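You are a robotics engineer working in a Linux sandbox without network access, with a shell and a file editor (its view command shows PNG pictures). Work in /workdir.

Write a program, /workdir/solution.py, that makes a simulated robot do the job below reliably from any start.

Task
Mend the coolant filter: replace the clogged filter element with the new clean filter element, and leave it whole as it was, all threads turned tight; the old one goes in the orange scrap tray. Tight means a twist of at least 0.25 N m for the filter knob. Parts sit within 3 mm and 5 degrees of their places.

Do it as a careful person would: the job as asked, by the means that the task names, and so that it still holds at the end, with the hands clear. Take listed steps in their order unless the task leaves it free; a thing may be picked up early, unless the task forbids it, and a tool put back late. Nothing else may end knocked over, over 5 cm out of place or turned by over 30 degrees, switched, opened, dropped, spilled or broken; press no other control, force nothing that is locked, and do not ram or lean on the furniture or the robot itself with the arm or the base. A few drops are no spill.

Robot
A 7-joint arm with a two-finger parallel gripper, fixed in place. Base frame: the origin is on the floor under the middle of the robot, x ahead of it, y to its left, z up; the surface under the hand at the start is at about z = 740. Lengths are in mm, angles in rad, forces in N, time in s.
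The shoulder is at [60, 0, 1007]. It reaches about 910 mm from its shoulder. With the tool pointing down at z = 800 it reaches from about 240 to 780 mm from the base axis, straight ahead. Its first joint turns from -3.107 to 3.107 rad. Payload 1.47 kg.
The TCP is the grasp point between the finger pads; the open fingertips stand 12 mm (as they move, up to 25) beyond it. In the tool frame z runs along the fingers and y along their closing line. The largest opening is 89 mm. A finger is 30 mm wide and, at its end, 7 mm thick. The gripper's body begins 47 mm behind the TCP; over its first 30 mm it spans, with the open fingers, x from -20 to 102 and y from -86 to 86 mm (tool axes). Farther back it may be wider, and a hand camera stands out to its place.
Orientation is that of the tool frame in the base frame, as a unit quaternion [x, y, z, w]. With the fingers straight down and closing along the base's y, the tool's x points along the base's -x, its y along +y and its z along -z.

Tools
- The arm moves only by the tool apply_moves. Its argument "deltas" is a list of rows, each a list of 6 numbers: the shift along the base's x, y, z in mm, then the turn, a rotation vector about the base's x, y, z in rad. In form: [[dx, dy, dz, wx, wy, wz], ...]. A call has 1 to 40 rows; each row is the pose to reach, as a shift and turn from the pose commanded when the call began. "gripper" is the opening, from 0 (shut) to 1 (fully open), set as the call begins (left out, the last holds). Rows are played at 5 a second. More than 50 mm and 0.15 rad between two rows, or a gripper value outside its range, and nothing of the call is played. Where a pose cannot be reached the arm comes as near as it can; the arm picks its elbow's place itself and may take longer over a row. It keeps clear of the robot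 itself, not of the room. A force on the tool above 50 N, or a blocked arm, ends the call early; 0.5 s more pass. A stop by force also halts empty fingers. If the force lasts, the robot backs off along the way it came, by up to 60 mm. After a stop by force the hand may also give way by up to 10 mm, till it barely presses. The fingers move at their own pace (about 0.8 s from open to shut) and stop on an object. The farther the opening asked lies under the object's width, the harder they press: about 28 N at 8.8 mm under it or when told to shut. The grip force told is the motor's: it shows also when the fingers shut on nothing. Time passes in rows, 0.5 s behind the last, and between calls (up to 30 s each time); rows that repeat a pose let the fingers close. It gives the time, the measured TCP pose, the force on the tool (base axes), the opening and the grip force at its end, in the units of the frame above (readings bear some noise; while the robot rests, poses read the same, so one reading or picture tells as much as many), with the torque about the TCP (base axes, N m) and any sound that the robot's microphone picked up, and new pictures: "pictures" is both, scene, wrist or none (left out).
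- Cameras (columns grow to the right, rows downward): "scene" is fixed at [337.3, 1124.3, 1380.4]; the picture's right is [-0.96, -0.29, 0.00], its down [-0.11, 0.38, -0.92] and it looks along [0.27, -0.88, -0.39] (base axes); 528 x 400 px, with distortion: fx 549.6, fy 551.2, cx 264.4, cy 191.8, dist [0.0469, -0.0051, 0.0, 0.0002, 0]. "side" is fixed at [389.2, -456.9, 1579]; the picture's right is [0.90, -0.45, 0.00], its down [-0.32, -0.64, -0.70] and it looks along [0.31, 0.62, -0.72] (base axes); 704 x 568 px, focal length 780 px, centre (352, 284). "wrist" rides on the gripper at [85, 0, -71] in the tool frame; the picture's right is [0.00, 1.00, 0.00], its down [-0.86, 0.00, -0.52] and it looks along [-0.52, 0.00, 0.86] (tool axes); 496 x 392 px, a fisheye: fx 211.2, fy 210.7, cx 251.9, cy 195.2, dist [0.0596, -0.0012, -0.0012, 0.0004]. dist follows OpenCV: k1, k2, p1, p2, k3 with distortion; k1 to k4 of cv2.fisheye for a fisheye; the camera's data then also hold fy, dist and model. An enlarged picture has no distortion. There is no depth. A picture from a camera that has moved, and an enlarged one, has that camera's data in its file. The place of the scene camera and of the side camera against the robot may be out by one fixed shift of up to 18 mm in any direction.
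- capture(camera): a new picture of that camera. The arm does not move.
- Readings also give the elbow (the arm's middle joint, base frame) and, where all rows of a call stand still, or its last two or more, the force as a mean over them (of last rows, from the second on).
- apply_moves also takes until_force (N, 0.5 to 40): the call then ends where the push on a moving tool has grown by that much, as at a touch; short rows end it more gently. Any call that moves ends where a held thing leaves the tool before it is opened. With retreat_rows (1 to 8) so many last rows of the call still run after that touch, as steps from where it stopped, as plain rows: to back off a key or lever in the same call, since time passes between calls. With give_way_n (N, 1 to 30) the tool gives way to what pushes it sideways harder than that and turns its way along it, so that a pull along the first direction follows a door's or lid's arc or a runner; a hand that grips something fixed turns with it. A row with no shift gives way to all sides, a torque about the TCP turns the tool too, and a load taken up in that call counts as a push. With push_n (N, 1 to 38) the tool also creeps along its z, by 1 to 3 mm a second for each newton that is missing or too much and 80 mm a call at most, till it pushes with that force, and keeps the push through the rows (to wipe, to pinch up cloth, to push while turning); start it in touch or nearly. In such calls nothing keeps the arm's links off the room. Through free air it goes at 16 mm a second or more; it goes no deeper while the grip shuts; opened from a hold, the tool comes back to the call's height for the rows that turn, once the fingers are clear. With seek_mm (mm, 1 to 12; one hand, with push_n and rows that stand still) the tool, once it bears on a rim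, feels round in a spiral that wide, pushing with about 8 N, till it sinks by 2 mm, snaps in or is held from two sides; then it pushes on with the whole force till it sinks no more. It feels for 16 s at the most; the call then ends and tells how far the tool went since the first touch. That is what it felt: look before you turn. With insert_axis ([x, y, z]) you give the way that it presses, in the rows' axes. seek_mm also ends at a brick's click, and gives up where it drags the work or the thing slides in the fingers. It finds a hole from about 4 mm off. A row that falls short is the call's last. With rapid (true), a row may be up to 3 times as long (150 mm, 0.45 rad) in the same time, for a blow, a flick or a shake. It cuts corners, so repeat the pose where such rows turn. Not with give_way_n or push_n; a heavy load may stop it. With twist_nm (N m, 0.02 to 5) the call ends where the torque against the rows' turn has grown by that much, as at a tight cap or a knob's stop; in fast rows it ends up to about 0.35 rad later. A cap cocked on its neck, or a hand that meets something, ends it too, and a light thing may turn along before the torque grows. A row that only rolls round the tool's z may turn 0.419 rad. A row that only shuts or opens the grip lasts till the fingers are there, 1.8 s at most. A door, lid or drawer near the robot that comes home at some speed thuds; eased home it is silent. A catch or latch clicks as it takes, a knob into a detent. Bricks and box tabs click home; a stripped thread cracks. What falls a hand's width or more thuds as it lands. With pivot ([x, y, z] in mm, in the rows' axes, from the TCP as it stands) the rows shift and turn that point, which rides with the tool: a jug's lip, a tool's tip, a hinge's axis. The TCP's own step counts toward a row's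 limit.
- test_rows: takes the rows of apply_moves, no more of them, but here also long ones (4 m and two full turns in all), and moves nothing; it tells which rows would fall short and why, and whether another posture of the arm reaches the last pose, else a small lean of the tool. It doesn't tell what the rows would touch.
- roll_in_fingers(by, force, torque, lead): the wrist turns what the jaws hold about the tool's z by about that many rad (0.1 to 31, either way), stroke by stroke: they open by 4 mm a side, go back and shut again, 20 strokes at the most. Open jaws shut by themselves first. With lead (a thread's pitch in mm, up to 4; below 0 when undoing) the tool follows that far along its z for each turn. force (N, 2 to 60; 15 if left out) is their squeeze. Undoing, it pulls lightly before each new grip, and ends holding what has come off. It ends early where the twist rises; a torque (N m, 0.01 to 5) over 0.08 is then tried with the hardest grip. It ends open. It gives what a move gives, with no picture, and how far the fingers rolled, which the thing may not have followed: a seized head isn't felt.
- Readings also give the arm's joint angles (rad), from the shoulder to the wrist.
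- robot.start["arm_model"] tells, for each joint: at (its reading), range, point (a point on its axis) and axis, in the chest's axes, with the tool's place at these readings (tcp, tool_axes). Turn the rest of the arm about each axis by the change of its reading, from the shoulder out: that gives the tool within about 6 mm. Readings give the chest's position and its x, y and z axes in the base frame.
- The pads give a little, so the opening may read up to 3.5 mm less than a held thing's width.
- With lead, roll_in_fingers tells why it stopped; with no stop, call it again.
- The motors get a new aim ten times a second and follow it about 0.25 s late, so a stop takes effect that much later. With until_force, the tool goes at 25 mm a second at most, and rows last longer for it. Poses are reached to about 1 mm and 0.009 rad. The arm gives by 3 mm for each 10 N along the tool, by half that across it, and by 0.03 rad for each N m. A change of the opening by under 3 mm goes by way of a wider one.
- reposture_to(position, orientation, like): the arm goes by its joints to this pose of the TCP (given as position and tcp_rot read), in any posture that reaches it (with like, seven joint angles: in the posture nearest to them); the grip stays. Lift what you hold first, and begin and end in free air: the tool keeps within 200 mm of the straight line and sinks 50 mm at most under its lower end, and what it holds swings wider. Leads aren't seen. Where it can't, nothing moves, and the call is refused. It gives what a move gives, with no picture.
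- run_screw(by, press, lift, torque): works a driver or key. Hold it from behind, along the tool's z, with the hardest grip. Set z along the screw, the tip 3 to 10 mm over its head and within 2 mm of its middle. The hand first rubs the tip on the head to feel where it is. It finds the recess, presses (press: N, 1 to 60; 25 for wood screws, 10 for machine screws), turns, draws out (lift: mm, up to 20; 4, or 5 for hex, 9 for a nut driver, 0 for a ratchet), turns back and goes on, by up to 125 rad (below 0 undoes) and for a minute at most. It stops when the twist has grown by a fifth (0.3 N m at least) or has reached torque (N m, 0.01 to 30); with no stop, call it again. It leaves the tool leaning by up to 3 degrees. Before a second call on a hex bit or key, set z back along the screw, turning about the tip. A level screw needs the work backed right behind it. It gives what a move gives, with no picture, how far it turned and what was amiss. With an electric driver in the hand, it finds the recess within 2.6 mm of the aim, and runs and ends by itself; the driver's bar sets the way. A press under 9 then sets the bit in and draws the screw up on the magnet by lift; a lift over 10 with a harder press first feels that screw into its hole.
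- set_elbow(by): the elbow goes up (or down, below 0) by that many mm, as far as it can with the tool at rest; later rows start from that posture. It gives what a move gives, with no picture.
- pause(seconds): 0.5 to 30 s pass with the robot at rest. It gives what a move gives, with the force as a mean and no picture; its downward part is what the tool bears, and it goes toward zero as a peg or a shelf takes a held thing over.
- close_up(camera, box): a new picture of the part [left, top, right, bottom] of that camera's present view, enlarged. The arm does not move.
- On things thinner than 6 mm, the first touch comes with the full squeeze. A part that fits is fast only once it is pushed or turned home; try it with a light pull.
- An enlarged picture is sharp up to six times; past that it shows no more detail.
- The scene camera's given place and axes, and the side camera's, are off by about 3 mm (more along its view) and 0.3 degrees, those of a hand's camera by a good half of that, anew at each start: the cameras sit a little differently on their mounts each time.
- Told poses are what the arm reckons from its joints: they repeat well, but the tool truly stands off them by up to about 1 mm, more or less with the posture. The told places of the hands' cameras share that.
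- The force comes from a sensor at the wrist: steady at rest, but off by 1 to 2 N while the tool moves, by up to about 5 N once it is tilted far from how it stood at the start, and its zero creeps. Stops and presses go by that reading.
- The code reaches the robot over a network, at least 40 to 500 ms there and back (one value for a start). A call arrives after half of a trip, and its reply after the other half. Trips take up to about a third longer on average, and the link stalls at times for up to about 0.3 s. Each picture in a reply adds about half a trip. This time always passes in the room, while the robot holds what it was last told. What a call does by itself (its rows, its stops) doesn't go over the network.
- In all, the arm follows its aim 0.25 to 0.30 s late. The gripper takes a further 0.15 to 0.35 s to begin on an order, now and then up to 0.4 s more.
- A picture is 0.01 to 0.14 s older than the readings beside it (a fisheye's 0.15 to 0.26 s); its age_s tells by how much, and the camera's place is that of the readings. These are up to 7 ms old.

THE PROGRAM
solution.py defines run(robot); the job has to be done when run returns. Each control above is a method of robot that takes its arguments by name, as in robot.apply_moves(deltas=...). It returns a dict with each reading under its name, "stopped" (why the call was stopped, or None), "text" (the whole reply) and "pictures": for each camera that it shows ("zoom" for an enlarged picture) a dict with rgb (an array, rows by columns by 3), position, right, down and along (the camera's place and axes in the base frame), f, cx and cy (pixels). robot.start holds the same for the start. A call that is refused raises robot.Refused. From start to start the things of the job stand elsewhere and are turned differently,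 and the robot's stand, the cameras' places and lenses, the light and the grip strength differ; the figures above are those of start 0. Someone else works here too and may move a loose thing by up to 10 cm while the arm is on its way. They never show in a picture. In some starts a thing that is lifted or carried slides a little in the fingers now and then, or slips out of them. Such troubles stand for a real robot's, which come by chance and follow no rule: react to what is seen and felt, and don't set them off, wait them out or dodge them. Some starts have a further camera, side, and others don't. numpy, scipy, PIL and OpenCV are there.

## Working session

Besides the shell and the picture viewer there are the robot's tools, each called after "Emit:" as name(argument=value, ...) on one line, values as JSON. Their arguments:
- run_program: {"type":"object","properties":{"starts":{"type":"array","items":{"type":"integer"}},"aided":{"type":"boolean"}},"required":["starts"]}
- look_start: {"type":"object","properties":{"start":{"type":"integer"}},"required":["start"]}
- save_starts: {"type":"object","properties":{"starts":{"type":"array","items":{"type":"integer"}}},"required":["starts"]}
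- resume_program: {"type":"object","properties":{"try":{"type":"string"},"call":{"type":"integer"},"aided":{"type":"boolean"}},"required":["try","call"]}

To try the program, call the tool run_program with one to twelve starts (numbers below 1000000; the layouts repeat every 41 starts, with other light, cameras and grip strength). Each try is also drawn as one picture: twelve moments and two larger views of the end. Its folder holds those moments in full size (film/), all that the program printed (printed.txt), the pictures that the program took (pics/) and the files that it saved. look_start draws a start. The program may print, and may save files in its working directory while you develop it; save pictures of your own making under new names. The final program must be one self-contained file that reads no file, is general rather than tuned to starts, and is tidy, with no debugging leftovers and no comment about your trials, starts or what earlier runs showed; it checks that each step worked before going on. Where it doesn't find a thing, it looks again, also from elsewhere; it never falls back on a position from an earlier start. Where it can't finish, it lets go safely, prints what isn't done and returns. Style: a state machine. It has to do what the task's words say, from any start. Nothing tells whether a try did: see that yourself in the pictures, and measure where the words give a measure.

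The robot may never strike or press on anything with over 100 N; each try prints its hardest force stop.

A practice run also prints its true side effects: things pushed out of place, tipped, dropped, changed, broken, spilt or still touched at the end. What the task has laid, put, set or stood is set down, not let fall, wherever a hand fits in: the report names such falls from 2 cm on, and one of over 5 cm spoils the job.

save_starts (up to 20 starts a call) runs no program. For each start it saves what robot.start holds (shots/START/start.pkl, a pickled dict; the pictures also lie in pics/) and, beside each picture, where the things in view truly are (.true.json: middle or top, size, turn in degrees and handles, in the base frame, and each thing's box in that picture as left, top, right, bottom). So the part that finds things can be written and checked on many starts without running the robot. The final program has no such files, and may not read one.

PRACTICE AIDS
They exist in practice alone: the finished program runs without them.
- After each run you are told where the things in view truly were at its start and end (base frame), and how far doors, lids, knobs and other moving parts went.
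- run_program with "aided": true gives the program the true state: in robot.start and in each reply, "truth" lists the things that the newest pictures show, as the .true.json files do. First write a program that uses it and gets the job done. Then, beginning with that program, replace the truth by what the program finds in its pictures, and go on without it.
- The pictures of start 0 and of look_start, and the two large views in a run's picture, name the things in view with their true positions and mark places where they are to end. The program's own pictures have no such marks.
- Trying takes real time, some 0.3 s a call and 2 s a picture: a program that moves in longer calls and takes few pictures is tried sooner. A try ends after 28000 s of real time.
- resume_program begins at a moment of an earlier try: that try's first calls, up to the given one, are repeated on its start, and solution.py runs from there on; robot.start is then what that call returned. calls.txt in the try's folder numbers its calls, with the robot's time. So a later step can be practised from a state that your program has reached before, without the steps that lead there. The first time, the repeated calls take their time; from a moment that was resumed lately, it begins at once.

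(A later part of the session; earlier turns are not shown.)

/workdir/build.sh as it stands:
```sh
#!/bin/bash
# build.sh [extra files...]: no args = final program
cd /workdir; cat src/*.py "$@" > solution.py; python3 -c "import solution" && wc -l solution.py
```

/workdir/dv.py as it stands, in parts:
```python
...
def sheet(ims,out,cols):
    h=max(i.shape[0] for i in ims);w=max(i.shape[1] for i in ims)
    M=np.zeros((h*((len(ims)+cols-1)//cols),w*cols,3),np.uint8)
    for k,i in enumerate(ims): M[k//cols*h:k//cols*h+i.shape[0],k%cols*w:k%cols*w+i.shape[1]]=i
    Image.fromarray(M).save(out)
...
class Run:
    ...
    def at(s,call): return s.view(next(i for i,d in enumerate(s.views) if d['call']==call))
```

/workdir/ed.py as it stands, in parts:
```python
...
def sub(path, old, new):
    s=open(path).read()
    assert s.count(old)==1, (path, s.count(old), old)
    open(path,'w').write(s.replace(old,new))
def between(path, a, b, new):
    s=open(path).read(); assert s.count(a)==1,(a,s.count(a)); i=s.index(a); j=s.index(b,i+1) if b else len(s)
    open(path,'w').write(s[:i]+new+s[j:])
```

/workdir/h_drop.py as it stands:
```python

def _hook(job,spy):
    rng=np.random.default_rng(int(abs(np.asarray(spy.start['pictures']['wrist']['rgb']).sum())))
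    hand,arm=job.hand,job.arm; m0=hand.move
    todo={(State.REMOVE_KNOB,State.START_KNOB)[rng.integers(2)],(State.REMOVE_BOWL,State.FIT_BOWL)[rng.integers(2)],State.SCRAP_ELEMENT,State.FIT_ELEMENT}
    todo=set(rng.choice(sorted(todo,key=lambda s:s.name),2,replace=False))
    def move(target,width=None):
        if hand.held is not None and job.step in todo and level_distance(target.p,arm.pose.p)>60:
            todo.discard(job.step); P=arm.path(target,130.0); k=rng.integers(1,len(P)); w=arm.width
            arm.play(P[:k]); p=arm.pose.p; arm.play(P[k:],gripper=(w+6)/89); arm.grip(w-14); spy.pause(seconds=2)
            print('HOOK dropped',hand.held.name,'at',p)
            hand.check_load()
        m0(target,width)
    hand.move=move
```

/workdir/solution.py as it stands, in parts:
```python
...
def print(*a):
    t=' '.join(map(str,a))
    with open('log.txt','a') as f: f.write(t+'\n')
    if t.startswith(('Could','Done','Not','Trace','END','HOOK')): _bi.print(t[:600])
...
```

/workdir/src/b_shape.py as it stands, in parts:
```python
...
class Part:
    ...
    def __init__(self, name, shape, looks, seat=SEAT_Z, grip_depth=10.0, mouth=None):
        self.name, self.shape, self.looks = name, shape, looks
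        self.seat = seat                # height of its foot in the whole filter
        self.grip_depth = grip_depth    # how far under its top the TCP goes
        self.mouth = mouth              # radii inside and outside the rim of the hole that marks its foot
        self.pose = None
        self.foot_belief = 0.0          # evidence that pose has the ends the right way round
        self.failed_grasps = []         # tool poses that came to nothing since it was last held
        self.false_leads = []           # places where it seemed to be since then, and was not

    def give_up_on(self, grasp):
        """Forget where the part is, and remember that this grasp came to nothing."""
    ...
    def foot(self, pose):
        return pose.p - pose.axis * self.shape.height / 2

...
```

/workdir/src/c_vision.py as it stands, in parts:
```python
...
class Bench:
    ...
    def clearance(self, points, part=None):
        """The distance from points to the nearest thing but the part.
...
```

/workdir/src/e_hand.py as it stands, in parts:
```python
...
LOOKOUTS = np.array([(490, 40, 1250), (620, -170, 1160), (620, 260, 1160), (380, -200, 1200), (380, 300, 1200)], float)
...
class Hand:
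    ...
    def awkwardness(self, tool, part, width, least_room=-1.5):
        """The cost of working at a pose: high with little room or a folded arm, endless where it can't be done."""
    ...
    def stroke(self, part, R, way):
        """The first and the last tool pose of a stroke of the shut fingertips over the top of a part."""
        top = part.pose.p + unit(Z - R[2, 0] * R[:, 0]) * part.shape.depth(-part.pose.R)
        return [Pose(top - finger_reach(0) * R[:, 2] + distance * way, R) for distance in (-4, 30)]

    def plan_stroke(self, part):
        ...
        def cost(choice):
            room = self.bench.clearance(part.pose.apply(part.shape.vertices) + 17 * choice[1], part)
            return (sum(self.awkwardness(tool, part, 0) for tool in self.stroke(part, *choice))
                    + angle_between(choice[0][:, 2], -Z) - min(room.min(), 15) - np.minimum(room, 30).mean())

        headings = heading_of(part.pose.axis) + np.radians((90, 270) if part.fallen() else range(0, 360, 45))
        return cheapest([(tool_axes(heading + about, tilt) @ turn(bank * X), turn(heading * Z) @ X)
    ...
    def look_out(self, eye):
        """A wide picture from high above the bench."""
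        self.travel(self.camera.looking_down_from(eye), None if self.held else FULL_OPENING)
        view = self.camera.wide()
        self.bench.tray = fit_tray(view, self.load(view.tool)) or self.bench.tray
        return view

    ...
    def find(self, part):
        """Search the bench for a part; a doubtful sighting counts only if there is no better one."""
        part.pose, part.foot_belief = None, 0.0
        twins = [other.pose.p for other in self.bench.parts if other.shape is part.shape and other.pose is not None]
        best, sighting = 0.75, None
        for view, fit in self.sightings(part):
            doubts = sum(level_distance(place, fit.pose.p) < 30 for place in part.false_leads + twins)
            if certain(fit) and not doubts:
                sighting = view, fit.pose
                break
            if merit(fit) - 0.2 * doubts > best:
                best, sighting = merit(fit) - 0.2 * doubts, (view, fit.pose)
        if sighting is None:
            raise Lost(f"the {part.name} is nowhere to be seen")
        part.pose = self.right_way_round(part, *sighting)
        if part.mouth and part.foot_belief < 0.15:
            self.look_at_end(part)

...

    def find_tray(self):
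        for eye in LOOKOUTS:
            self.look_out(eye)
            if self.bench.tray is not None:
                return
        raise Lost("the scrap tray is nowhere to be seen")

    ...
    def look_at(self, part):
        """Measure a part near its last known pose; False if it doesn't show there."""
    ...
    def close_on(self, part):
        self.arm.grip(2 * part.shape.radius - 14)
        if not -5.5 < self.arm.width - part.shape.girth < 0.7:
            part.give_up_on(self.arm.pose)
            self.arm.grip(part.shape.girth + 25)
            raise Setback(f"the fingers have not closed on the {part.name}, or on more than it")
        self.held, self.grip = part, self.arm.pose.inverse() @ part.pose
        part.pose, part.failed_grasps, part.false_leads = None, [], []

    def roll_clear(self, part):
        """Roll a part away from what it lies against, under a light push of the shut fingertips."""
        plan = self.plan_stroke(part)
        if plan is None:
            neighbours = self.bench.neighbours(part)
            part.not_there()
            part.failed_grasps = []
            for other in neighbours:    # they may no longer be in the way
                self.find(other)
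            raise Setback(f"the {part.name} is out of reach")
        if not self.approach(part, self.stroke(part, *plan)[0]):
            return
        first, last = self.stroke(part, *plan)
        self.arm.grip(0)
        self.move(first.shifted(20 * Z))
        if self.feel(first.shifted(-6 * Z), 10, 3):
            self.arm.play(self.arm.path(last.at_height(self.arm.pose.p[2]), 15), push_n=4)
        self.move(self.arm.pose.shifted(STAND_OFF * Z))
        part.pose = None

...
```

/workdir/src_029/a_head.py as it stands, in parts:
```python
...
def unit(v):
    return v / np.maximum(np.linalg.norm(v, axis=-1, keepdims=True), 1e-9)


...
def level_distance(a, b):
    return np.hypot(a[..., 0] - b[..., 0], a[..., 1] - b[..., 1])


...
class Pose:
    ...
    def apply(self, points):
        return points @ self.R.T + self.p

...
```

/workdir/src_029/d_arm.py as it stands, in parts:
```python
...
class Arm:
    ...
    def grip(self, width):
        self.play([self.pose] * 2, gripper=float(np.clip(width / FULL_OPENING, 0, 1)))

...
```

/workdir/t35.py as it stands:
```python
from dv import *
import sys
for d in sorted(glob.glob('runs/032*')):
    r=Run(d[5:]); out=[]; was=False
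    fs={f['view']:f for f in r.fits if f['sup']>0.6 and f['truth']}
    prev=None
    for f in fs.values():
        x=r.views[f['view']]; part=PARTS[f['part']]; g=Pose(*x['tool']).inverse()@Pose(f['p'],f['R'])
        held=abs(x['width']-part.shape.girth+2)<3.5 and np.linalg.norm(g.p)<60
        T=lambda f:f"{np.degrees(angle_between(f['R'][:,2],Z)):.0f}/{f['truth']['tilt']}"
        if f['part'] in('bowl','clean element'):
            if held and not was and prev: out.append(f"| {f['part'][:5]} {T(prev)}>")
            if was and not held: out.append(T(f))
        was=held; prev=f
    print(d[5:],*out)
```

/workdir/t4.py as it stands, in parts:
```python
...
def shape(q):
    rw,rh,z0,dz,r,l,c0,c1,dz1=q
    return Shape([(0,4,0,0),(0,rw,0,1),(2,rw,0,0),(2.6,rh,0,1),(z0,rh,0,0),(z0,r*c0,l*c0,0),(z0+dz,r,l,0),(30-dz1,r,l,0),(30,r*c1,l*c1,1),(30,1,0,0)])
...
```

```bash
cd /workdir && grep -n "FIT \[13[5-9]\]\|FIT \[140" runs/032_start425/log.txt | cut -c1-220; grep -n "FIT \[14[2-8]\]\|FIT \[16[5-9]\]" runs/032_start428/log.txt | cut -c1-220; cat > t36.py <<'E'
from dv import *
ims=[]
for n,calls in ((425,(138,139)),(428,(145,146)),(423,(152,160,194,243))):
    r=Run(f'032_start{n}')
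    for c in calls:
        try: v=r.at(c)
        except Exception: continue
        ims.append(cv2.resize(v.rgb.astype(np.uint8),(470,400)))
sheet(ims,'v/o.png',4)
E
python3 t36.py
```

```text
152:  FIT [135] clean element n=25 p=[558.78 -18.   763.3 ] ax=[0.65 0.76 0.01] tilt=89.3 sup=0.96 col=0.99 intool=[-113.77   63.35  378.49] lean=120.3 err=[0.78 0.   1.3 ] ttilt=90 0.9s
153:  FIT [135] clean element n=1 p=[558.77 -17.95 763.54] ax=[-0.65 -0.76 -0.01] tilt=90.8 sup=0.96 col=0.99 intool=[-113.66   63.3   378.29] lean=-59.8 err=[0.77 0.05 1.54] ttilt=90 0.3s
157:  FIT [139] clean element n=1 p=[558.78 -18.   763.3 ] ax=[0.65 0.76 0.01] tilt=89.3 sup=0.00 col=0.00 intool=[-268.77  225.45  179.42] lean=120.5 err=[0.78 0.   1.3 ] ttilt=90 0.2s
158:  FIT [139] clean element n=61 p=[558.78 -18.   763.3 ] ax=[0.38 0.92 0.11] tilt=83.6 sup=0.00 col=0.00 intool=[-268.77  225.45  179.42] lean=112.5 err=[0.78 0.   1.3 ] ttilt=90 0.3s
164:  FIT [142] clean element n=25 p=[ 515.34 -122.49  763.59] ax=[ 0.93  0.38 -0.  ] tilt=90.2 sup=0.97 col=1.00 intool=[-156.45  163.85  351.81] lean=121.3 err=[-1.66  0.51  1.59] ttilt=90 0.9s
165:  FIT [142] clean element n=1 p=[ 515.34 -122.47  763.66] ax=[-0.93 -0.38  0.  ] tilt=89.8 sup=0.97 col=1.00 intool=[-156.42  163.83  351.76] lean=-58.7 err=[-1.66  0.53  1.66] ttilt=90 0.3s
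169:  FIT [146] clean element n=1 p=[ 515.34 -122.49  763.59] ax=[ 0.93  0.38 -0.  ] tilt=90.2 sup=0.00 col=0.00 intool=[-336.34  304.47  137.93] lean=121.2 err=[-1.66  0.51  1.59] ttilt=90 0.2s
170:  FIT [146] clean element n=61 p=[ 515.34 -122.49  763.59] ax=[0.76 0.64 0.09] tilt=85.0 sup=0.00 col=0.00 intool=[-336.34  304.47  137.93] lean=115.8 err=[-1.66  0.51  1.59] ttilt=90 0.3s
195:  FIT [165] clean element n=25 p=[510.05 -77.73 764.25] ax=[ 0.91  0.42 -0.  ] tilt=90.1 sup=0.96 col=1.00 intool=[-156.43  118.5   350.56] lean=121.2 err=[-0.95  0.27  2.25] ttilt=90 0.9s
196:  FIT [165] clean element n=1 p=[510.04 -77.68 764.42] ax=[-0.91 -0.42  0.  ] tilt=89.9 sup=0.96 col=1.00 intool=[-156.35  118.45  350.4 ] lean=-58.8 err=[-0.96  0.32  2.42] ttilt=90 0.3s
200:  FIT [169] clean element n=1 p=[510.05 -77.73 764.25] ax=[ 0.91  0.42 -0.  ] tilt=90.1 sup=0.00 col=0.00 intool=[-325.58  260.32  142.76] lean=121.3 err=[-0.95  0.27  2.25] ttilt=90 0.2s
201:  FIT [169] clean element n=61 p=[510.05 -77.73 764.25] ax=[0.73 0.69 0.06] tilt=86.8 sup=0.00 col=0.00 intool=[-325.58  260.32  142.76] lean=117.9 err=[-0.95  0.27  2.25] ttilt=90 0.3s
```

View /workdir/v/o.png

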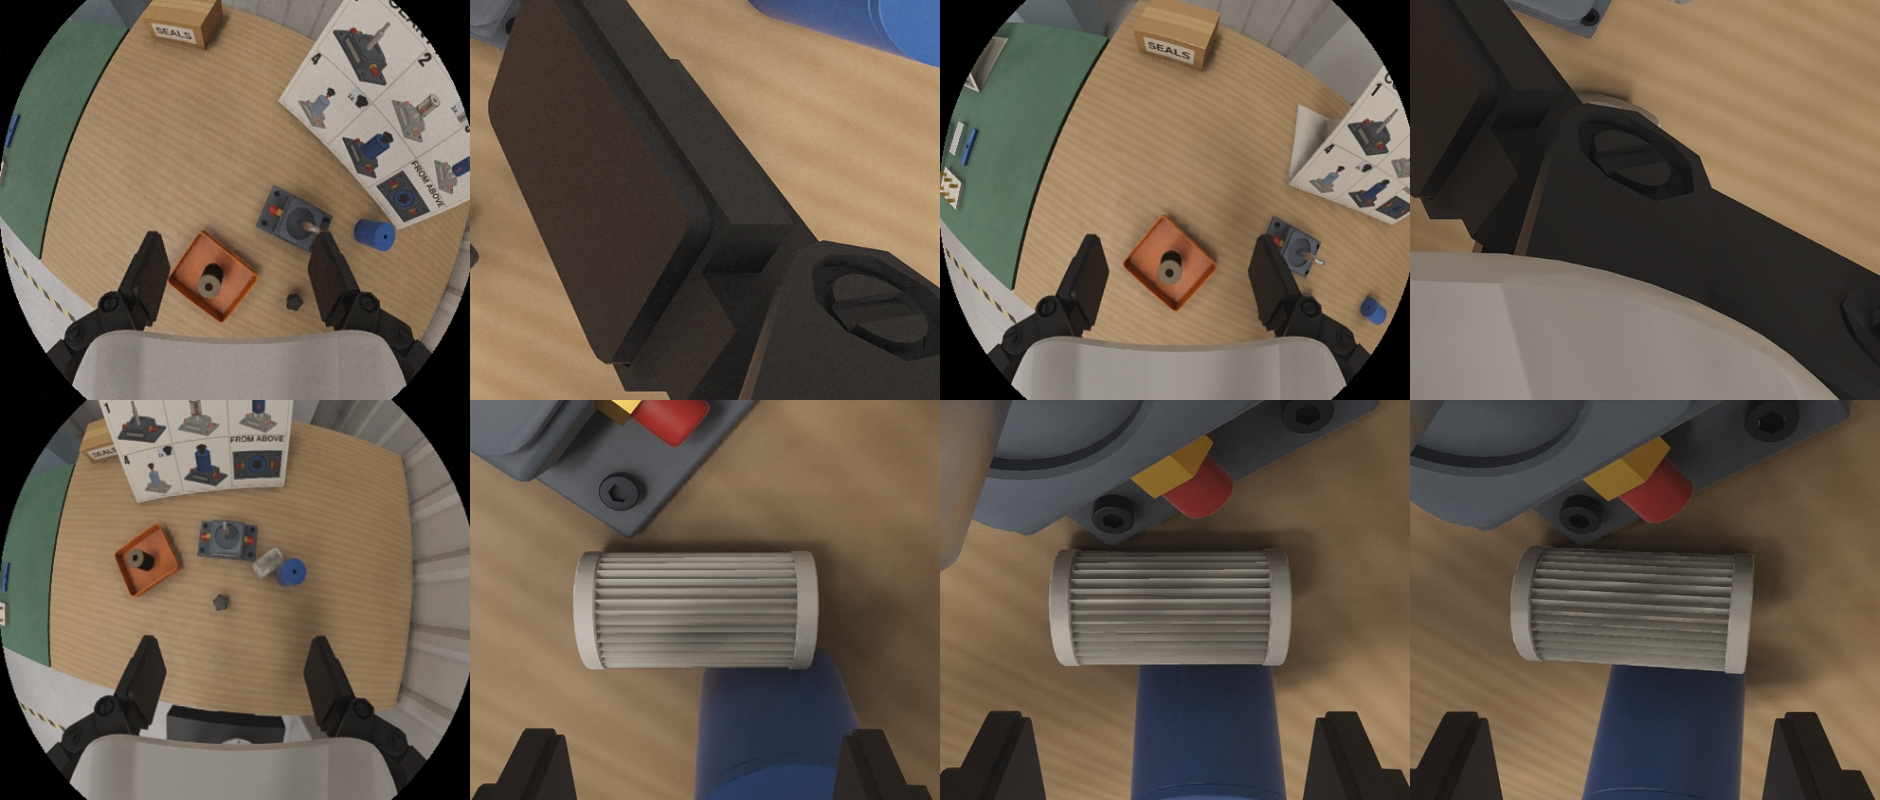

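```bash
cd /workdir && python3 - <<'E'
from ed import *
between(E,'''        if part.mouth and part.foot_belief < 0.15:''','''    def find_tray''','''        if part.mouth:
            self.tell_ends_apart(part)

    def tell_ends_apart(self, part):
        """Look from the lookouts that best face an end of the part, until it is clear which end is its foot."""
        facing = np.abs(unit(LOOKOUTS - part.pose.p) @ part.pose.axis)
        for index in np.argsort(-facing):
            if part.foot_belief < 0.15 and facing[index] > 0.35:
                self.look_out(LOOKOUTS[index])
                self.look_at(part)

''')
sub(E,'''            room = self.bench.clearance(part.pose.apply(part.shape.vertices) + 17 * choice[1], part)
            return (sum(self.awkwardness(tool, part, 0) for tool in self.stroke(part, *choice))
                    + angle_between''','''            room = self.bench.clearance(part.pose.apply(part.shape.vertices) + 17 * choice[1], part)
            first, last = self.stroke(part, *choice)
            repeats = sum(level_distance(end, last.p) < 12 for end in part.stroke_ends)
            return (self.awkwardness(first, part, 0) + self.awkwardness(last, part, 0) + 5 * repeats
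                    + angle_between''')
sub(E,'''        first, last = self.stroke(part, *plan)
        self.arm.grip(0)
''','''        first, last = self.stroke(part, *plan)
        part.stroke_ends.append(last.p)
        self.arm.grip(0)
''')
sub(E,"part.pose, part.failed_grasps, part.false_leads = None, [], []","part.pose, part.failed_grasps, part.false_leads, part.stroke_ends = None, [], [], []")
sub(B,'''since then, and was not
''','''since then, and was not
        self.stroke_ends = []           # places toward which the fingers have tried to roll it since then
''')
E
sed -n '/def plan_stroke/,/def placing/p' src/e_hand.py; cat h_near.py; ./build.sh dev.py h_near.py
```

```text
    def plan_stroke(self, part):
        """The tool axes and the way for rolling a part toward where it has more room, or None."""
        def cost(choice):
            room = self.bench.clearance(part.pose.apply(part.shape.vertices) + 17 * choice[1], part)
            first, last = self.stroke(part, *choice)
            repeats = sum(level_distance(end, last.p) < 12 for end in part.stroke_ends)
            return (self.awkwardness(first, part, 0) + self.awkwardness(last, part, 0) + 5 * repeats
                    + angle_between(choice[0][:, 2], -Z) - min(room.min(), 15) - np.minimum(room, 30).mean())

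        headings = heading_of(part.pose.axis) + np.radians((90, 270) if part.fallen() else range(0, 360, 45))
        return cheapest([(tool_axes(heading + about, tilt) @ turn(bank * X), turn(heading * Z) @ X)
                         for heading, about, tilt, bank in product(headings, (0, np.pi), BANKS, BANKS)], cost)

    def placing(self, R, place, floor):

def _hook(job,spy):
    rng=np.random.default_rng()
    hand,arm=job.hand,job.arm; p0=arm.play
    steps=[rng.choice([State.REMOVE_KNOB,State.START_KNOB]),rng.choice([State.REMOVE_BOWL,State.FIT_BOWL]),rng.choice([State.SCRAP_ELEMENT,State.FIT_ELEMENT])]
    todo={s:rng.uniform(4,20) for s in steps}
    def play(poses,**o):
        if hand.held is not None and job.step in todo and 'gripper' not in o and 'push_n' not in o:
            f=hand.held.foot(arm.pose@hand.grip)
            if level_distance(f,job.bench.head.p)<5 and f[2]>STUD_TIP_Z+10:
                r=todo.pop(job.step); w=arm.width
                p0([arm.pose.shifted(r*turn(rng.uniform(0,6.28)*Z)@X)]*2); f=hand.held.foot(arm.pose@hand.grip)
                p0([arm.pose]*2,gripper=(w+6)/89); spy.pause(seconds=1)
                print('HOOK dropped',hand.held.name,'foot',f-at_height(job.bench.head.p,STUD_TIP_Z))
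                p0([arm.pose]*2,gripper=(2*hand.held.shape.radius-14)/89)
                return False
        return p0(poses,**o)
    arm.play=play
1866 solution.py
```

```bash
cd /workdir && sed -e "s/,2,replace=False/,3,replace=False/" h_drop.py > h_drop3.py; ./build.sh dev.py h_drop3.py
```

```text
1862 solution.py
```

Emit:
run_program(starts=[452,453,455,457,459,461,463,464,465,466,468,470], aided=true)

```text
start 452: the program ran to its end; ended at 938 s after 391 calls; force stops 0; side effects: none; picture: runs/033_start452/film.png
truly, at the start (base frame, mm): clean filter element middle [591.0, 26.0, 775.0], turned 129.0 degrees; filter bowl middle [730.0, 130.0, 817.0], turned -90.0 degrees; filter knob middle [729.0, 130.0, 873.0], turned -90.0 degrees; orange scrap tray top [629.0, 367.0, 744.0], turned -58.0 degrees
truly, at the end (base frame, mm): clean filter element middle [730.0, 131.0, 811.0], turned 145.0 degrees; filter bowl middle [730.0, 130.0, 817.0], turned -142.0 degrees; filter knob middle [730.0, 129.0, 873.0], turned -22.0 degrees; clogged filter element middle [628.0, 368.0, 779.0], turned -77.0 degrees; orange scrap tray top [629.0, 367.0, 744.0], turned -58.0 degrees
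HOOK dropped clogged element at [706.42 216.52 940.25]
Could not put the clogged element in the scrap tray: the clogged element slipped out of the fingers
HOOK dropped clean element at [598.41  32.49 952.12]
Could not fit the clean element: the clean element slipped out of the fingers
HOOK dropped bowl at [505.06 103.02 952.09]
Could not put the bowl back: the bowl slipped out of the fingers
Could not put the bowl back: a move was stopped: stopped in row 8: the held thing left the tool; the commanded pose is now the measured one
Done: the element is changed, the old one is in the tray, the knob bears 0.55 N m.
END INSPECT {'SCRAP_ELEMENT': 1, 'FIT_ELEMENT': 1, 'FIT_BOWL': 2}

start 453: the program ran to its end; ended at 879 s after 338 calls; force stops 0; side effects: none; picture: runs/033_start453/film.png
truly, at the start (base frame, mm): clean filter element middle [444.0, -83.0, 775.0], turned -170.0 degrees; filter bowl middle [680.0, -20.0, 817.0], turned -90.0 degrees; filter knob middle [679.0, -20.0, 873.0], turned -90.0 degrees; orange scrap tray top [565.0, 181.0, 744.0], turned -99.0 degrees
truly, at the end (base frame, mm): clean filter element middle [681.0, -20.0, 811.0], turned -167.0 degrees; filter bowl middle [680.0, -19.0, 817.0], turned -68.0 degrees; filter knob middle [681.0, -19.0, 873.0], turned 146.0 degrees; clogged filter element middle [567.0, 191.0, 765.0], turned -150.0 degrees; orange scrap tray top [562.0, 186.0, 744.0], turned -99.0 degrees; scrap tray middle [562.0, 186.0, 757.0], turned -99.0 degrees
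HOOK dropped clogged element at [640.71  53.56 940.55]
Could not put the clogged element in the scrap tray: the clogged element slipped out of the fingers
HOOK dropped bowl at [673.88 -24.03 952.17]
Could not put the bowl back: the bowl slipped out of the fingers
HOOK dropped knob at [633.56 -20.02 920.7 ]
Could not start the knob on its thread: the knob slipped out of the fingers
Done: the element is changed, the old one is in the tray, the knob bears 0.54 N m.
END INSPECT {'SCRAP_ELEMENT': 1, 'FIT_BOWL': 1, 'START_KNOB': 1}

start 455: the program ran to its end; ended at 975 s after 385 calls; force stops 0; side effects: none; picture: runs/033_start455/film.png
truly, at the start (base frame, mm): clean filter element middle [750.0, -208.0, 775.0], turned 173.0 degrees; filter bowl middle [730.0, 30.0, 817.0], turned -90.0 degrees; filter knob middle [729.0, 30.0, 873.0], turned -90.0 degrees; orange scrap tray top [595.0, 271.0, 744.0], turned -126.0 degrees
truly, at the end (base frame, mm): clean filter element middle [730.0, 30.0, 811.0], turned -123.0 degrees; filter bowl middle [730.0, 30.0, 817.0], turned -84.0 degrees; filter knob middle [729.0, 30.0, 873.0], turned -67.0 degrees; clogged filter element middle [596.0, 272.0, 766.0], turned 30.0 degrees; orange scrap tray top [595.0, 271.0, 744.0], turned -126.0 degrees
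HOOK dropped knob at [661.67  25.04 920.59]
Could not unscrew the knob and set it aside: the knob slipped out of the fingers
HOOK dropped clogged element at [694.06  97.08 940.51]
Could not put the clogged element in the scrap tray: the clogged element slipped out of the fingers
HOOK dropped clean element at [ 690.94 -252.26  939.13]
Could not fit the clean element: the clean element slipped out of the fingers
Done: the element is changed, the old one is in the tray, the knob bears 0.49 N m.
END INSPECT {'REMOVE_KNOB': 1, 'SCRAP_ELEMENT': 1, 'FIT_ELEMENT': 1}

start 457: the program ran to its end; ended at 897 s after 340 calls; force stops 0; side effects: none; picture: runs/033_start457/film.png
truly, at the start (base frame, mm): clean filter element middle [692.0, -54.0, 775.0], turned 111.0 degrees; filter bowl middle [630.0, 130.0, 817.0], turned -90.0 degrees; filter knob middle [629.0, 130.0, 873.0], turned -90.0 degrees; orange scrap tray top [586.0, 370.0, 744.0], turned -116.0 degrees
truly, at the end (base frame, mm): clean filter element middle [630.0, 130.0, 811.0], turned 129.0 degrees; filter bowl middle [631.0, 130.0, 817.0], turned -85.0 degrees; filter knob middle [631.0, 129.0, 873.0], turned 49.0 degrees; clogged filter element middle [579.0, 369.0, 765.0], turned 30.0 degrees; orange scrap tray top [585.0, 371.0, 744.0], turned -116.0 degrees
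HOOK dropped clogged element at [621.33 238.18 940.18]
Could not put the clogged element in the scrap tray: the clogged element slipped out of the fingers
HOOK dropped clean element at [688.89 -47.56 940.14]
Could not fit the clean element: the clean element slipped out of the fingers
HOOK dropped knob at [530.52 123.05 920.55]
Could not start the knob on its thread: the knob slipped out of the fingers
Done: the element is changed, the old one is in the tray, the knob bears 0.43 N m.
END INSPECT {'SCRAP_ELEMENT': 1, 'FIT_ELEMENT': 1, 'START_KNOB': 1}

start 459: the program ran to its end; ended at 1039 s after 448 calls; force stops 0; side effects: none; picture: runs/033_start459/film.png
truly, at the start (base frame, mm): clean filter element middle [644.0, -111.0, 775.0], turned 95.0 degrees; filter bowl middle [730.0, -20.0, 817.0], turned -90.0 degrees; filter knob middle [729.0, -20.0, 873.0], turned -90.0 degrees; orange scrap tray top [607.0, 224.0, 744.0], turned -85.0 degrees
truly, at the end (base frame, mm): clean filter element middle [730.0, -20.0, 811.0], turned 148.0 degrees; filter bowl middle [730.0, -20.0, 817.0], turned 167.0 degrees; filter knob middle [729.0, -20.0, 873.0], turned -105.0 degrees; clogged filter element middle [608.0, 226.0, 779.0], turned -58.0 degrees; orange scrap tray top [606.0, 225.0, 744.0], turned -84.0 degrees
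HOOK dropped clean element at [ 687.82 -141.09  940.53]
Could not fit the clean element: the clean element slipped out of the fingers
HOOK dropped bowl at [508.29  57.91 951.87]
Could not put the bowl back: the bowl slipped out of the fingers
HOOK dropped knob at [596.73 -20.32 920.55]
Could not start the knob on its thread: the knob slipped out of the fingers
Done: the element is changed, the old one is in the tray, the knob bears 0.45 N m.
END INSPECT {'FIT_ELEMENT': 1, 'FIT_BOWL': 1, 'START_KNOB': 1}

start 461: the program ran to its end; ended at 1111 s after 404 calls; force stops 0; side effects: none; picture: runs/033_start461/film.png
truly, at the start (base frame, mm): clean filter element middle [583.0, -34.0, 775.0], turned -152.0 degrees; filter bowl middle [630.0, 130.0, 817.0], turned -90.0 degrees; filter knob middle [629.0, 130.0, 873.0], turned -90.0 degrees; orange scrap tray top [487.0, 233.0, 744.0], turned -125.0 degrees; scrap tray middle [487.0, 233.0, 757.0], turned -125.0 degrees
truly, at the end (base frame, mm): clean filter element middle [630.0, 131.0, 811.0], turned -5.0 degrees; filter bowl middle [630.0, 131.0, 817.0], turned -88.0 degrees; filter knob middle [629.0, 129.0, 873.0], turned -57.0 degrees; clogged filter element middle [489.0, 241.0, 766.0], turned 51.0 degrees; orange scrap tray top [487.0, 233.0, 744.0], turned -125.0 degrees; scrap tray middle [487.0, 233.0, 757.0], turned -125.0 degrees
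HOOK dropped knob at [518.32  53.28 921.  ]
Could not unscrew the knob and set it aside: the knob slipped out of the fingers
HOOK dropped clogged element at [557.28 124.06 940.42]
Could not put the clogged element in the scrap tray: the clogged element slipped out of the fingers
HOOK dropped clean element at [588.56 -11.12 940.36]
Could not fit the clean element: the clean element slipped out of the fingers
Done: the element is changed, the old one is in the tray, the knob bears 0.42 N m.
END INSPECT {'REMOVE_KNOB': 1, 'SCRAP_ELEMENT': 1, 'FIT_ELEMENT': 1}

start 463: the program ran to its end; ended at 1127 s after 438 calls; force stops 0; side effects: cf worn was dropped, not set down; picture: runs/033_start463/film.png
truly, at the start (base frame, mm): clean filter element middle [607.0, 30.0, 775.0], turned -4.0 degrees; filter bowl middle [730.0, 30.0, 817.0], turned -90.0 degrees; filter knob middle [729.0, 30.0, 873.0], turned -90.0 degrees; orange scrap tray top [626.0, 197.0, 744.0], turned -122.0 degrees
truly, at the end (base frame, mm): clean filter element middle [607.0, 30.0, 775.0], turned -4.0 degrees; filter bowl middle [501.0, -120.0, 781.0], turned -40.0 degrees; filter knob middle [502.0, -1.0, 755.0], turned 69.0 degrees; clogged filter element middle [917.0, 184.0, 762.0], turned -172.0 degrees; orange scrap tray top [622.0, 201.0, 744.0], turned -121.0 degrees; scrap tray middle [622.0, 201.0, 757.0], turned -121.0 degrees
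HOOK dropped bowl at [723.22  24.72 951.38]
Could not lift off the bowl: the bowl slipped out of the fingers
HOOK dropped clogged element at [722.19  68.23 940.08]
Could not put the clogged element in the scrap tray: the clogged element slipped out of the fingers
Could not put the clogged element in the scrap tray: the clogged element is out of reach
Could not put the clogged element in the scrap tray: the clogged element is out of reach
Could not put the clogged element in the scrap tray: the clogged element is out of reach
Could not put the clogged element in the scrap tray: the clogged element is nowhere to be seen
Could not put the clogged element in the scrap tray: the clogged element is nowhere to be seen
Could not put the clogged element in the scrap tray: the clogged element is nowhere to be seen
Not done: put the clogged element in the scrap tray; fit the clean element; put the bowl back; start the knob on its thread; screw the knob down; make sure that the knob is tight; look the work over
END SCRAP_ELEMENT {'REMOVE_BOWL': 1, 'SCRAP_ELEMENT': 7}

start 464: the program ran to its end; ended at 1194 s after 456 calls; force stops 0; side effects: none; picture: runs/033_start464/film.png
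truly, at the start (base frame, mm): clean filter element middle [439.0, -93.0, 775.0], turned 28.0 degrees; filter bowl middle [630.0, 80.0, 817.0], turned -90.0 degrees; filter knob middle [629.0, 80.0, 873.0], turned -90.0 degrees; orange scrap tray top [562.0, 290.0, 744.0], turned -55.0 degrees
truly, at the end (base frame, mm): clean filter element middle [630.0, 80.0, 811.0], turned 136.0 degrees; filter bowl middle [630.0, 80.0, 817.0], turned -100.0 degrees; filter knob middle [629.0, 81.0, 873.0], turned -135.0 degrees; clogged filter element middle [564.0, 293.0, 779.0], turned -68.0 degrees; orange scrap tray top [562.0, 290.0, 744.0], turned -55.0 degrees
HOOK dropped bowl at [590.04 -11.46 952.38]
Could not lift off the bowl: the bowl slipped out of the fingers
HOOK dropped clean element at [477.16 -58.27 940.67]
Could not fit the clean element: the clean element slipped out of the fingers
HOOK dropped knob at [585.74  79.38 920.72]
Could not start the knob on its thread: the knob slipped out of the fingers
Could not start the knob on its thread: the knob is out of reach
Done: the element is changed, the old one is in the tray, the knob bears 0.49 N m.
END INSPECT {'REMOVE_BOWL': 1, 'FIT_ELEMENT': 1, 'START_KNOB': 2}

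start 465: the program ran to its end; ended at 818 s after 307 calls; force stops 0; side effects: none; picture: runs/033_start465/film.png
truly, at the start (base frame, mm): clean filter element middle [646.0, -67.0, 775.0], turned -127.0 degrees; filter bowl middle [680.0, 80.0, 817.0], turned -90.0 degrees; filter knob middle [679.0, 80.0, 873.0], turned -90.0 degrees; orange scrap tray top [621.0, 339.0, 744.0], turned -95.0 degrees
truly, at the end (base frame, mm): clean filter element middle [680.0, 80.0, 811.0], turned -129.0 degrees; filter bowl middle [680.0, 80.0, 817.0], turned -99.0 degrees; filter knob middle [681.0, 80.0, 873.0], turned 84.0 degrees; clogged filter element middle [620.0, 340.0, 779.0], turned -68.0 degrees; orange scrap tray top [621.0, 339.0, 744.0], turned -95.0 degrees
HOOK dropped bowl at [557.89 -24.   974.85]
Could not lift off the bowl: the bowl slipped out of the fingers
HOOK dropped clean element at [662.87   7.4  941.25]
Could not fit the clean element: the clean element slipped out of the fingers
HOOK dropped knob at [559.75  78.93 920.6 ]
Could not start the knob on its thread: the knob slipped out of the fingers
Done: the element is changed, the old one is in the tray, the knob bears 0.42 N m.
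END INSPECT {'REMOVE_BOWL': 1, 'FIT_ELEMENT': 1, 'START_KNOB': 1}

start 466: the program ran to its end; ended at 1426 s after 494 calls; force stops 0; side effects: none; picture: runs/033_start466/film.png
truly, at the start (base frame, mm): clean filter element middle [566.0, -49.0, 775.0], turned 84.0 degrees; filter bowl middle [630.0, 130.0, 817.0], turned -90.0 degrees; filter knob middle [629.0, 130.0, 873.0], turned -90.0 degrees; orange scrap tray top [456.0, 244.0, 744.0], turned -102.0 degrees
truly, at the end (base frame, mm): clean filter element middle [629.0, 130.0, 811.0], turned 100.0 degrees; filter bowl middle [630.0, 130.0, 817.0], turned -93.0 degrees; filter knob middle [631.0, 129.0, 873.0], turned 52.0 degrees; clogged filter element middle [456.0, 245.0, 779.0], turned -118.0 degrees; orange scrap tray top [455.0, 245.0, 744.0], turned -102.0 degrees; scrap tray middle [455.0, 245.0, 757.0], turned -102.0 degrees
HOOK dropped clogged element at [566.08 149.51 940.35]
Could not put the clogged element in the scrap tray: the clogged element slipped out of the fingers
HOOK dropped clean element at [626.95 122.9  941.  ]
Could not fit the clean element: the clean element slipped out of the fingers
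HOOK dropped knob at [529.4   75.68 920.56]
Could not start the knob on its thread: the knob slipped out of the fingers
Could not start the knob on its thread: the knob is out of reach
Could not start the knob on its thread: the fingers have not closed on the knob, or on more than it
Done: the element is changed, the old one is in the tray, the knob bears 0.53 N m.
END INSPECT {'SCRAP_ELEMENT': 1, 'FIT_ELEMENT': 1, 'START_KNOB': 3}

start 468: the program ran to its end; ended at 926 s after 354 calls; force stops 0; side effects: none; picture: runs/033_start468/film.png
truly, at the start (base frame, mm): clean filter element middle [557.0, 164.0, 775.0], turned 71.0 degrees; filter bowl middle [680.0, 80.0, 817.0], turned -90.0 degrees; filter knob middle [679.0, 80.0, 873.0], turned -90.0 degrees; orange scrap tray top [666.0, 289.0, 744.0], turned -91.0 degrees
truly, at the end (base frame, mm): clean filter element middle [680.0, 81.0, 811.0], turned 60.0 degrees; filter bowl middle [681.0, 80.0, 817.0], turned -89.0 degrees; filter knob middle [679.0, 81.0, 873.0], turned -134.0 degrees; clogged filter element middle [669.0, 298.0, 766.0], turned 110.0 degrees; orange scrap tray top [666.0, 300.0, 744.0], turned -94.0 degrees
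HOOK dropped knob at [604.13  58.57 920.64]
Could not unscrew the knob and set it aside: the knob slipped out of the fingers
HOOK dropped clogged element at [673.95 121.65 940.35]
Could not put the clogged element in the scrap tray: the clogged element slipped out of the fingers
HOOK dropped bowl at [657.47  35.63 952.23]
Could not put the bowl back: the bowl slipped out of the fingers
Done: the element is changed, the old one is in the tray, the knob bears 0.49 N m.
END INSPECT {'REMOVE_KNOB': 1, 'SCRAP_ELEMENT': 1, 'FIT_BOWL': 1}

start 470: the program ran to its end; ended at 747 s after 266 calls; force stops 0; side effects: cf worn was dropped, not set down; picture: runs/033_start470/film.png
truly, at the start (base frame, mm): clean filter element middle [680.0, -100.0, 775.0], turned 162.0 degrees; filter bowl middle [730.0, 80.0, 817.0], turned -90.0 degrees; filter knob middle [729.0, 80.0, 873.0], turned -90.0 degrees; orange scrap tray top [612.0, 258.0, 744.0], turned -69.0 degrees
truly, at the end (base frame, mm): clean filter element middle [680.0, -100.0, 775.0], turned 162.0 degrees; filter bowl middle [540.0, -39.0, 781.0], turned -107.0 degrees; filter knob middle [582.0, 60.0, 755.0], turned 81.0 degrees; clogged filter element middle [181.0, 49.0, 67.0], turned -16.0 degrees; orange scrap tray top [609.0, 264.0, 744.0], turned -67.0 degrees; scrap tray middle [609.0, 264.0, 757.0], turned -67.0 degrees
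HOOK dropped clogged element at [722.22 103.36 940.02]
Could not put the clogged element in the scrap tray: the clogged element slipped out of the fingers
Could not put the clogged element in the scrap tray: the clogged element is nowhere to be seen
Could not put the clogged element in the scrap tray: the clogged element is nowhere to be seen
Could not put the clogged element in the scrap tray: the clogged element is nowhere to be seen
Not done: put the clogged element in the scrap tray; fit the clean element; put the bowl back; start the knob on its thread; screw the knob down; make sure that the knob is tight; look the work over
END SCRAP_ELEMENT {'SCRAP_ELEMENT': 4}
```

```bash
cd /workdir; sed -i 's/runs\/032/runs\/033/' t35.py; python3 t35.py; grep -l Traceback runs/033*/log.txt
```

```text
033_start452 | bowl 180/0> 0/0 | clean 179/0> 90/90 | clean 91/90> 180/0 | clean 179/0> 180/0 | bowl 180/0> 90/90 | bowl 89/90> 89/90 | bowl 90/90> 180/0 | bowl 180/0> 180/0
033_start453 | bowl 179/0> 180/0 | clean 179/0> 180/0 | bowl 179/0> 173/7 | bowl 1/0> 180/0
033_start455 | bowl 180/0> 0/0 | clean 179/0> 179/0 | clean 179/0> 180/0 | bowl 180/0> 180/0
033_start457 | bowl 180/0> 180/0 | clean 179/0> 179/0 | clean 179/0> 180/0 | bowl 180/0> 180/0
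033_start459 | bowl 180/0> 180/0 | clean 179/0> 89/90 | clean 90/90> 180/0 | clean 179/0> 180/0 | bowl 180/0> 89/90 | bowl 90/90> 90/90 | bowl 91/90> 179/0 | bowl 180/0> 180/0
033_start461 | bowl 180/0> 180/0 | clean 179/0> 89/90 | clean 90/90> 179/0 | clean 179/0> 180/0 | bowl 180/0> 180/0
033_start463 | bowl 180/0> 133/47 | bowl 133/47> 180/0
033_start464 | bowl 180/0> 90/90 | clean 179/0> 89/90 | clean 90/90> 90/90 | clean 90/90> 180/0 | clean 179/0> 180/0 | bowl 90/90> 180/0 | bowl 179/0> 180/0
033_start465 | bowl 180/0> 0/0 | clean 180/0> 180/0 | clean 180/0> 180/0 | bowl 180/0> 180/0
033_start466 | bowl 180/0> 0/0 | clean 179/0> 179/0 | bowl 180/0> 180/0
033_start468 | bowl 180/0> 180/0 | clean 179/0> 180/0 | bowl 179/0> 90/90 | bowl 90/90> 0/0 | bowl 180/0> 180/0
033_start470 | bowl 180/0> 0/0
```

```bash
cd /workdir && ./build.sh && cp solution.py fallback_034.py && cp -r src src_034; awk 'length>120' solution.py | wc -l; python3 -m pyflakes solution.py 2>&1 | head; grep -n "open(\|truth\|pickle\|HOOK" solution.py; python3 - <<'E'
import ast,collections,re
s=open('/workdir/solution.py').read(); t=ast.parse(s)
w=collections.Counter(re.findall(r'[A-Za-z_]\w*',s))
print([n.name for n in ast.walk(t) if isinstance(n,(ast.FunctionDef,ast.ClassDef)) and w[n.name]<2])
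print([n.id for n in ast.walk(t) if isinstance(n,ast.Name) and isinstance(n.ctx,ast.Store) and w[n.id]<2])
E
```

```text
1779 solution.py
0
python3.13: No module named pyflakes
['__matmul__', 'survey', 'remove_knob', 'remove_bowl', 'scrap_element', 'fit_element', 'fit_bowl', 'start_knob', 'screw_knob', 'try_knob', 'inspect', 'recover', 'give_up']
[]
```

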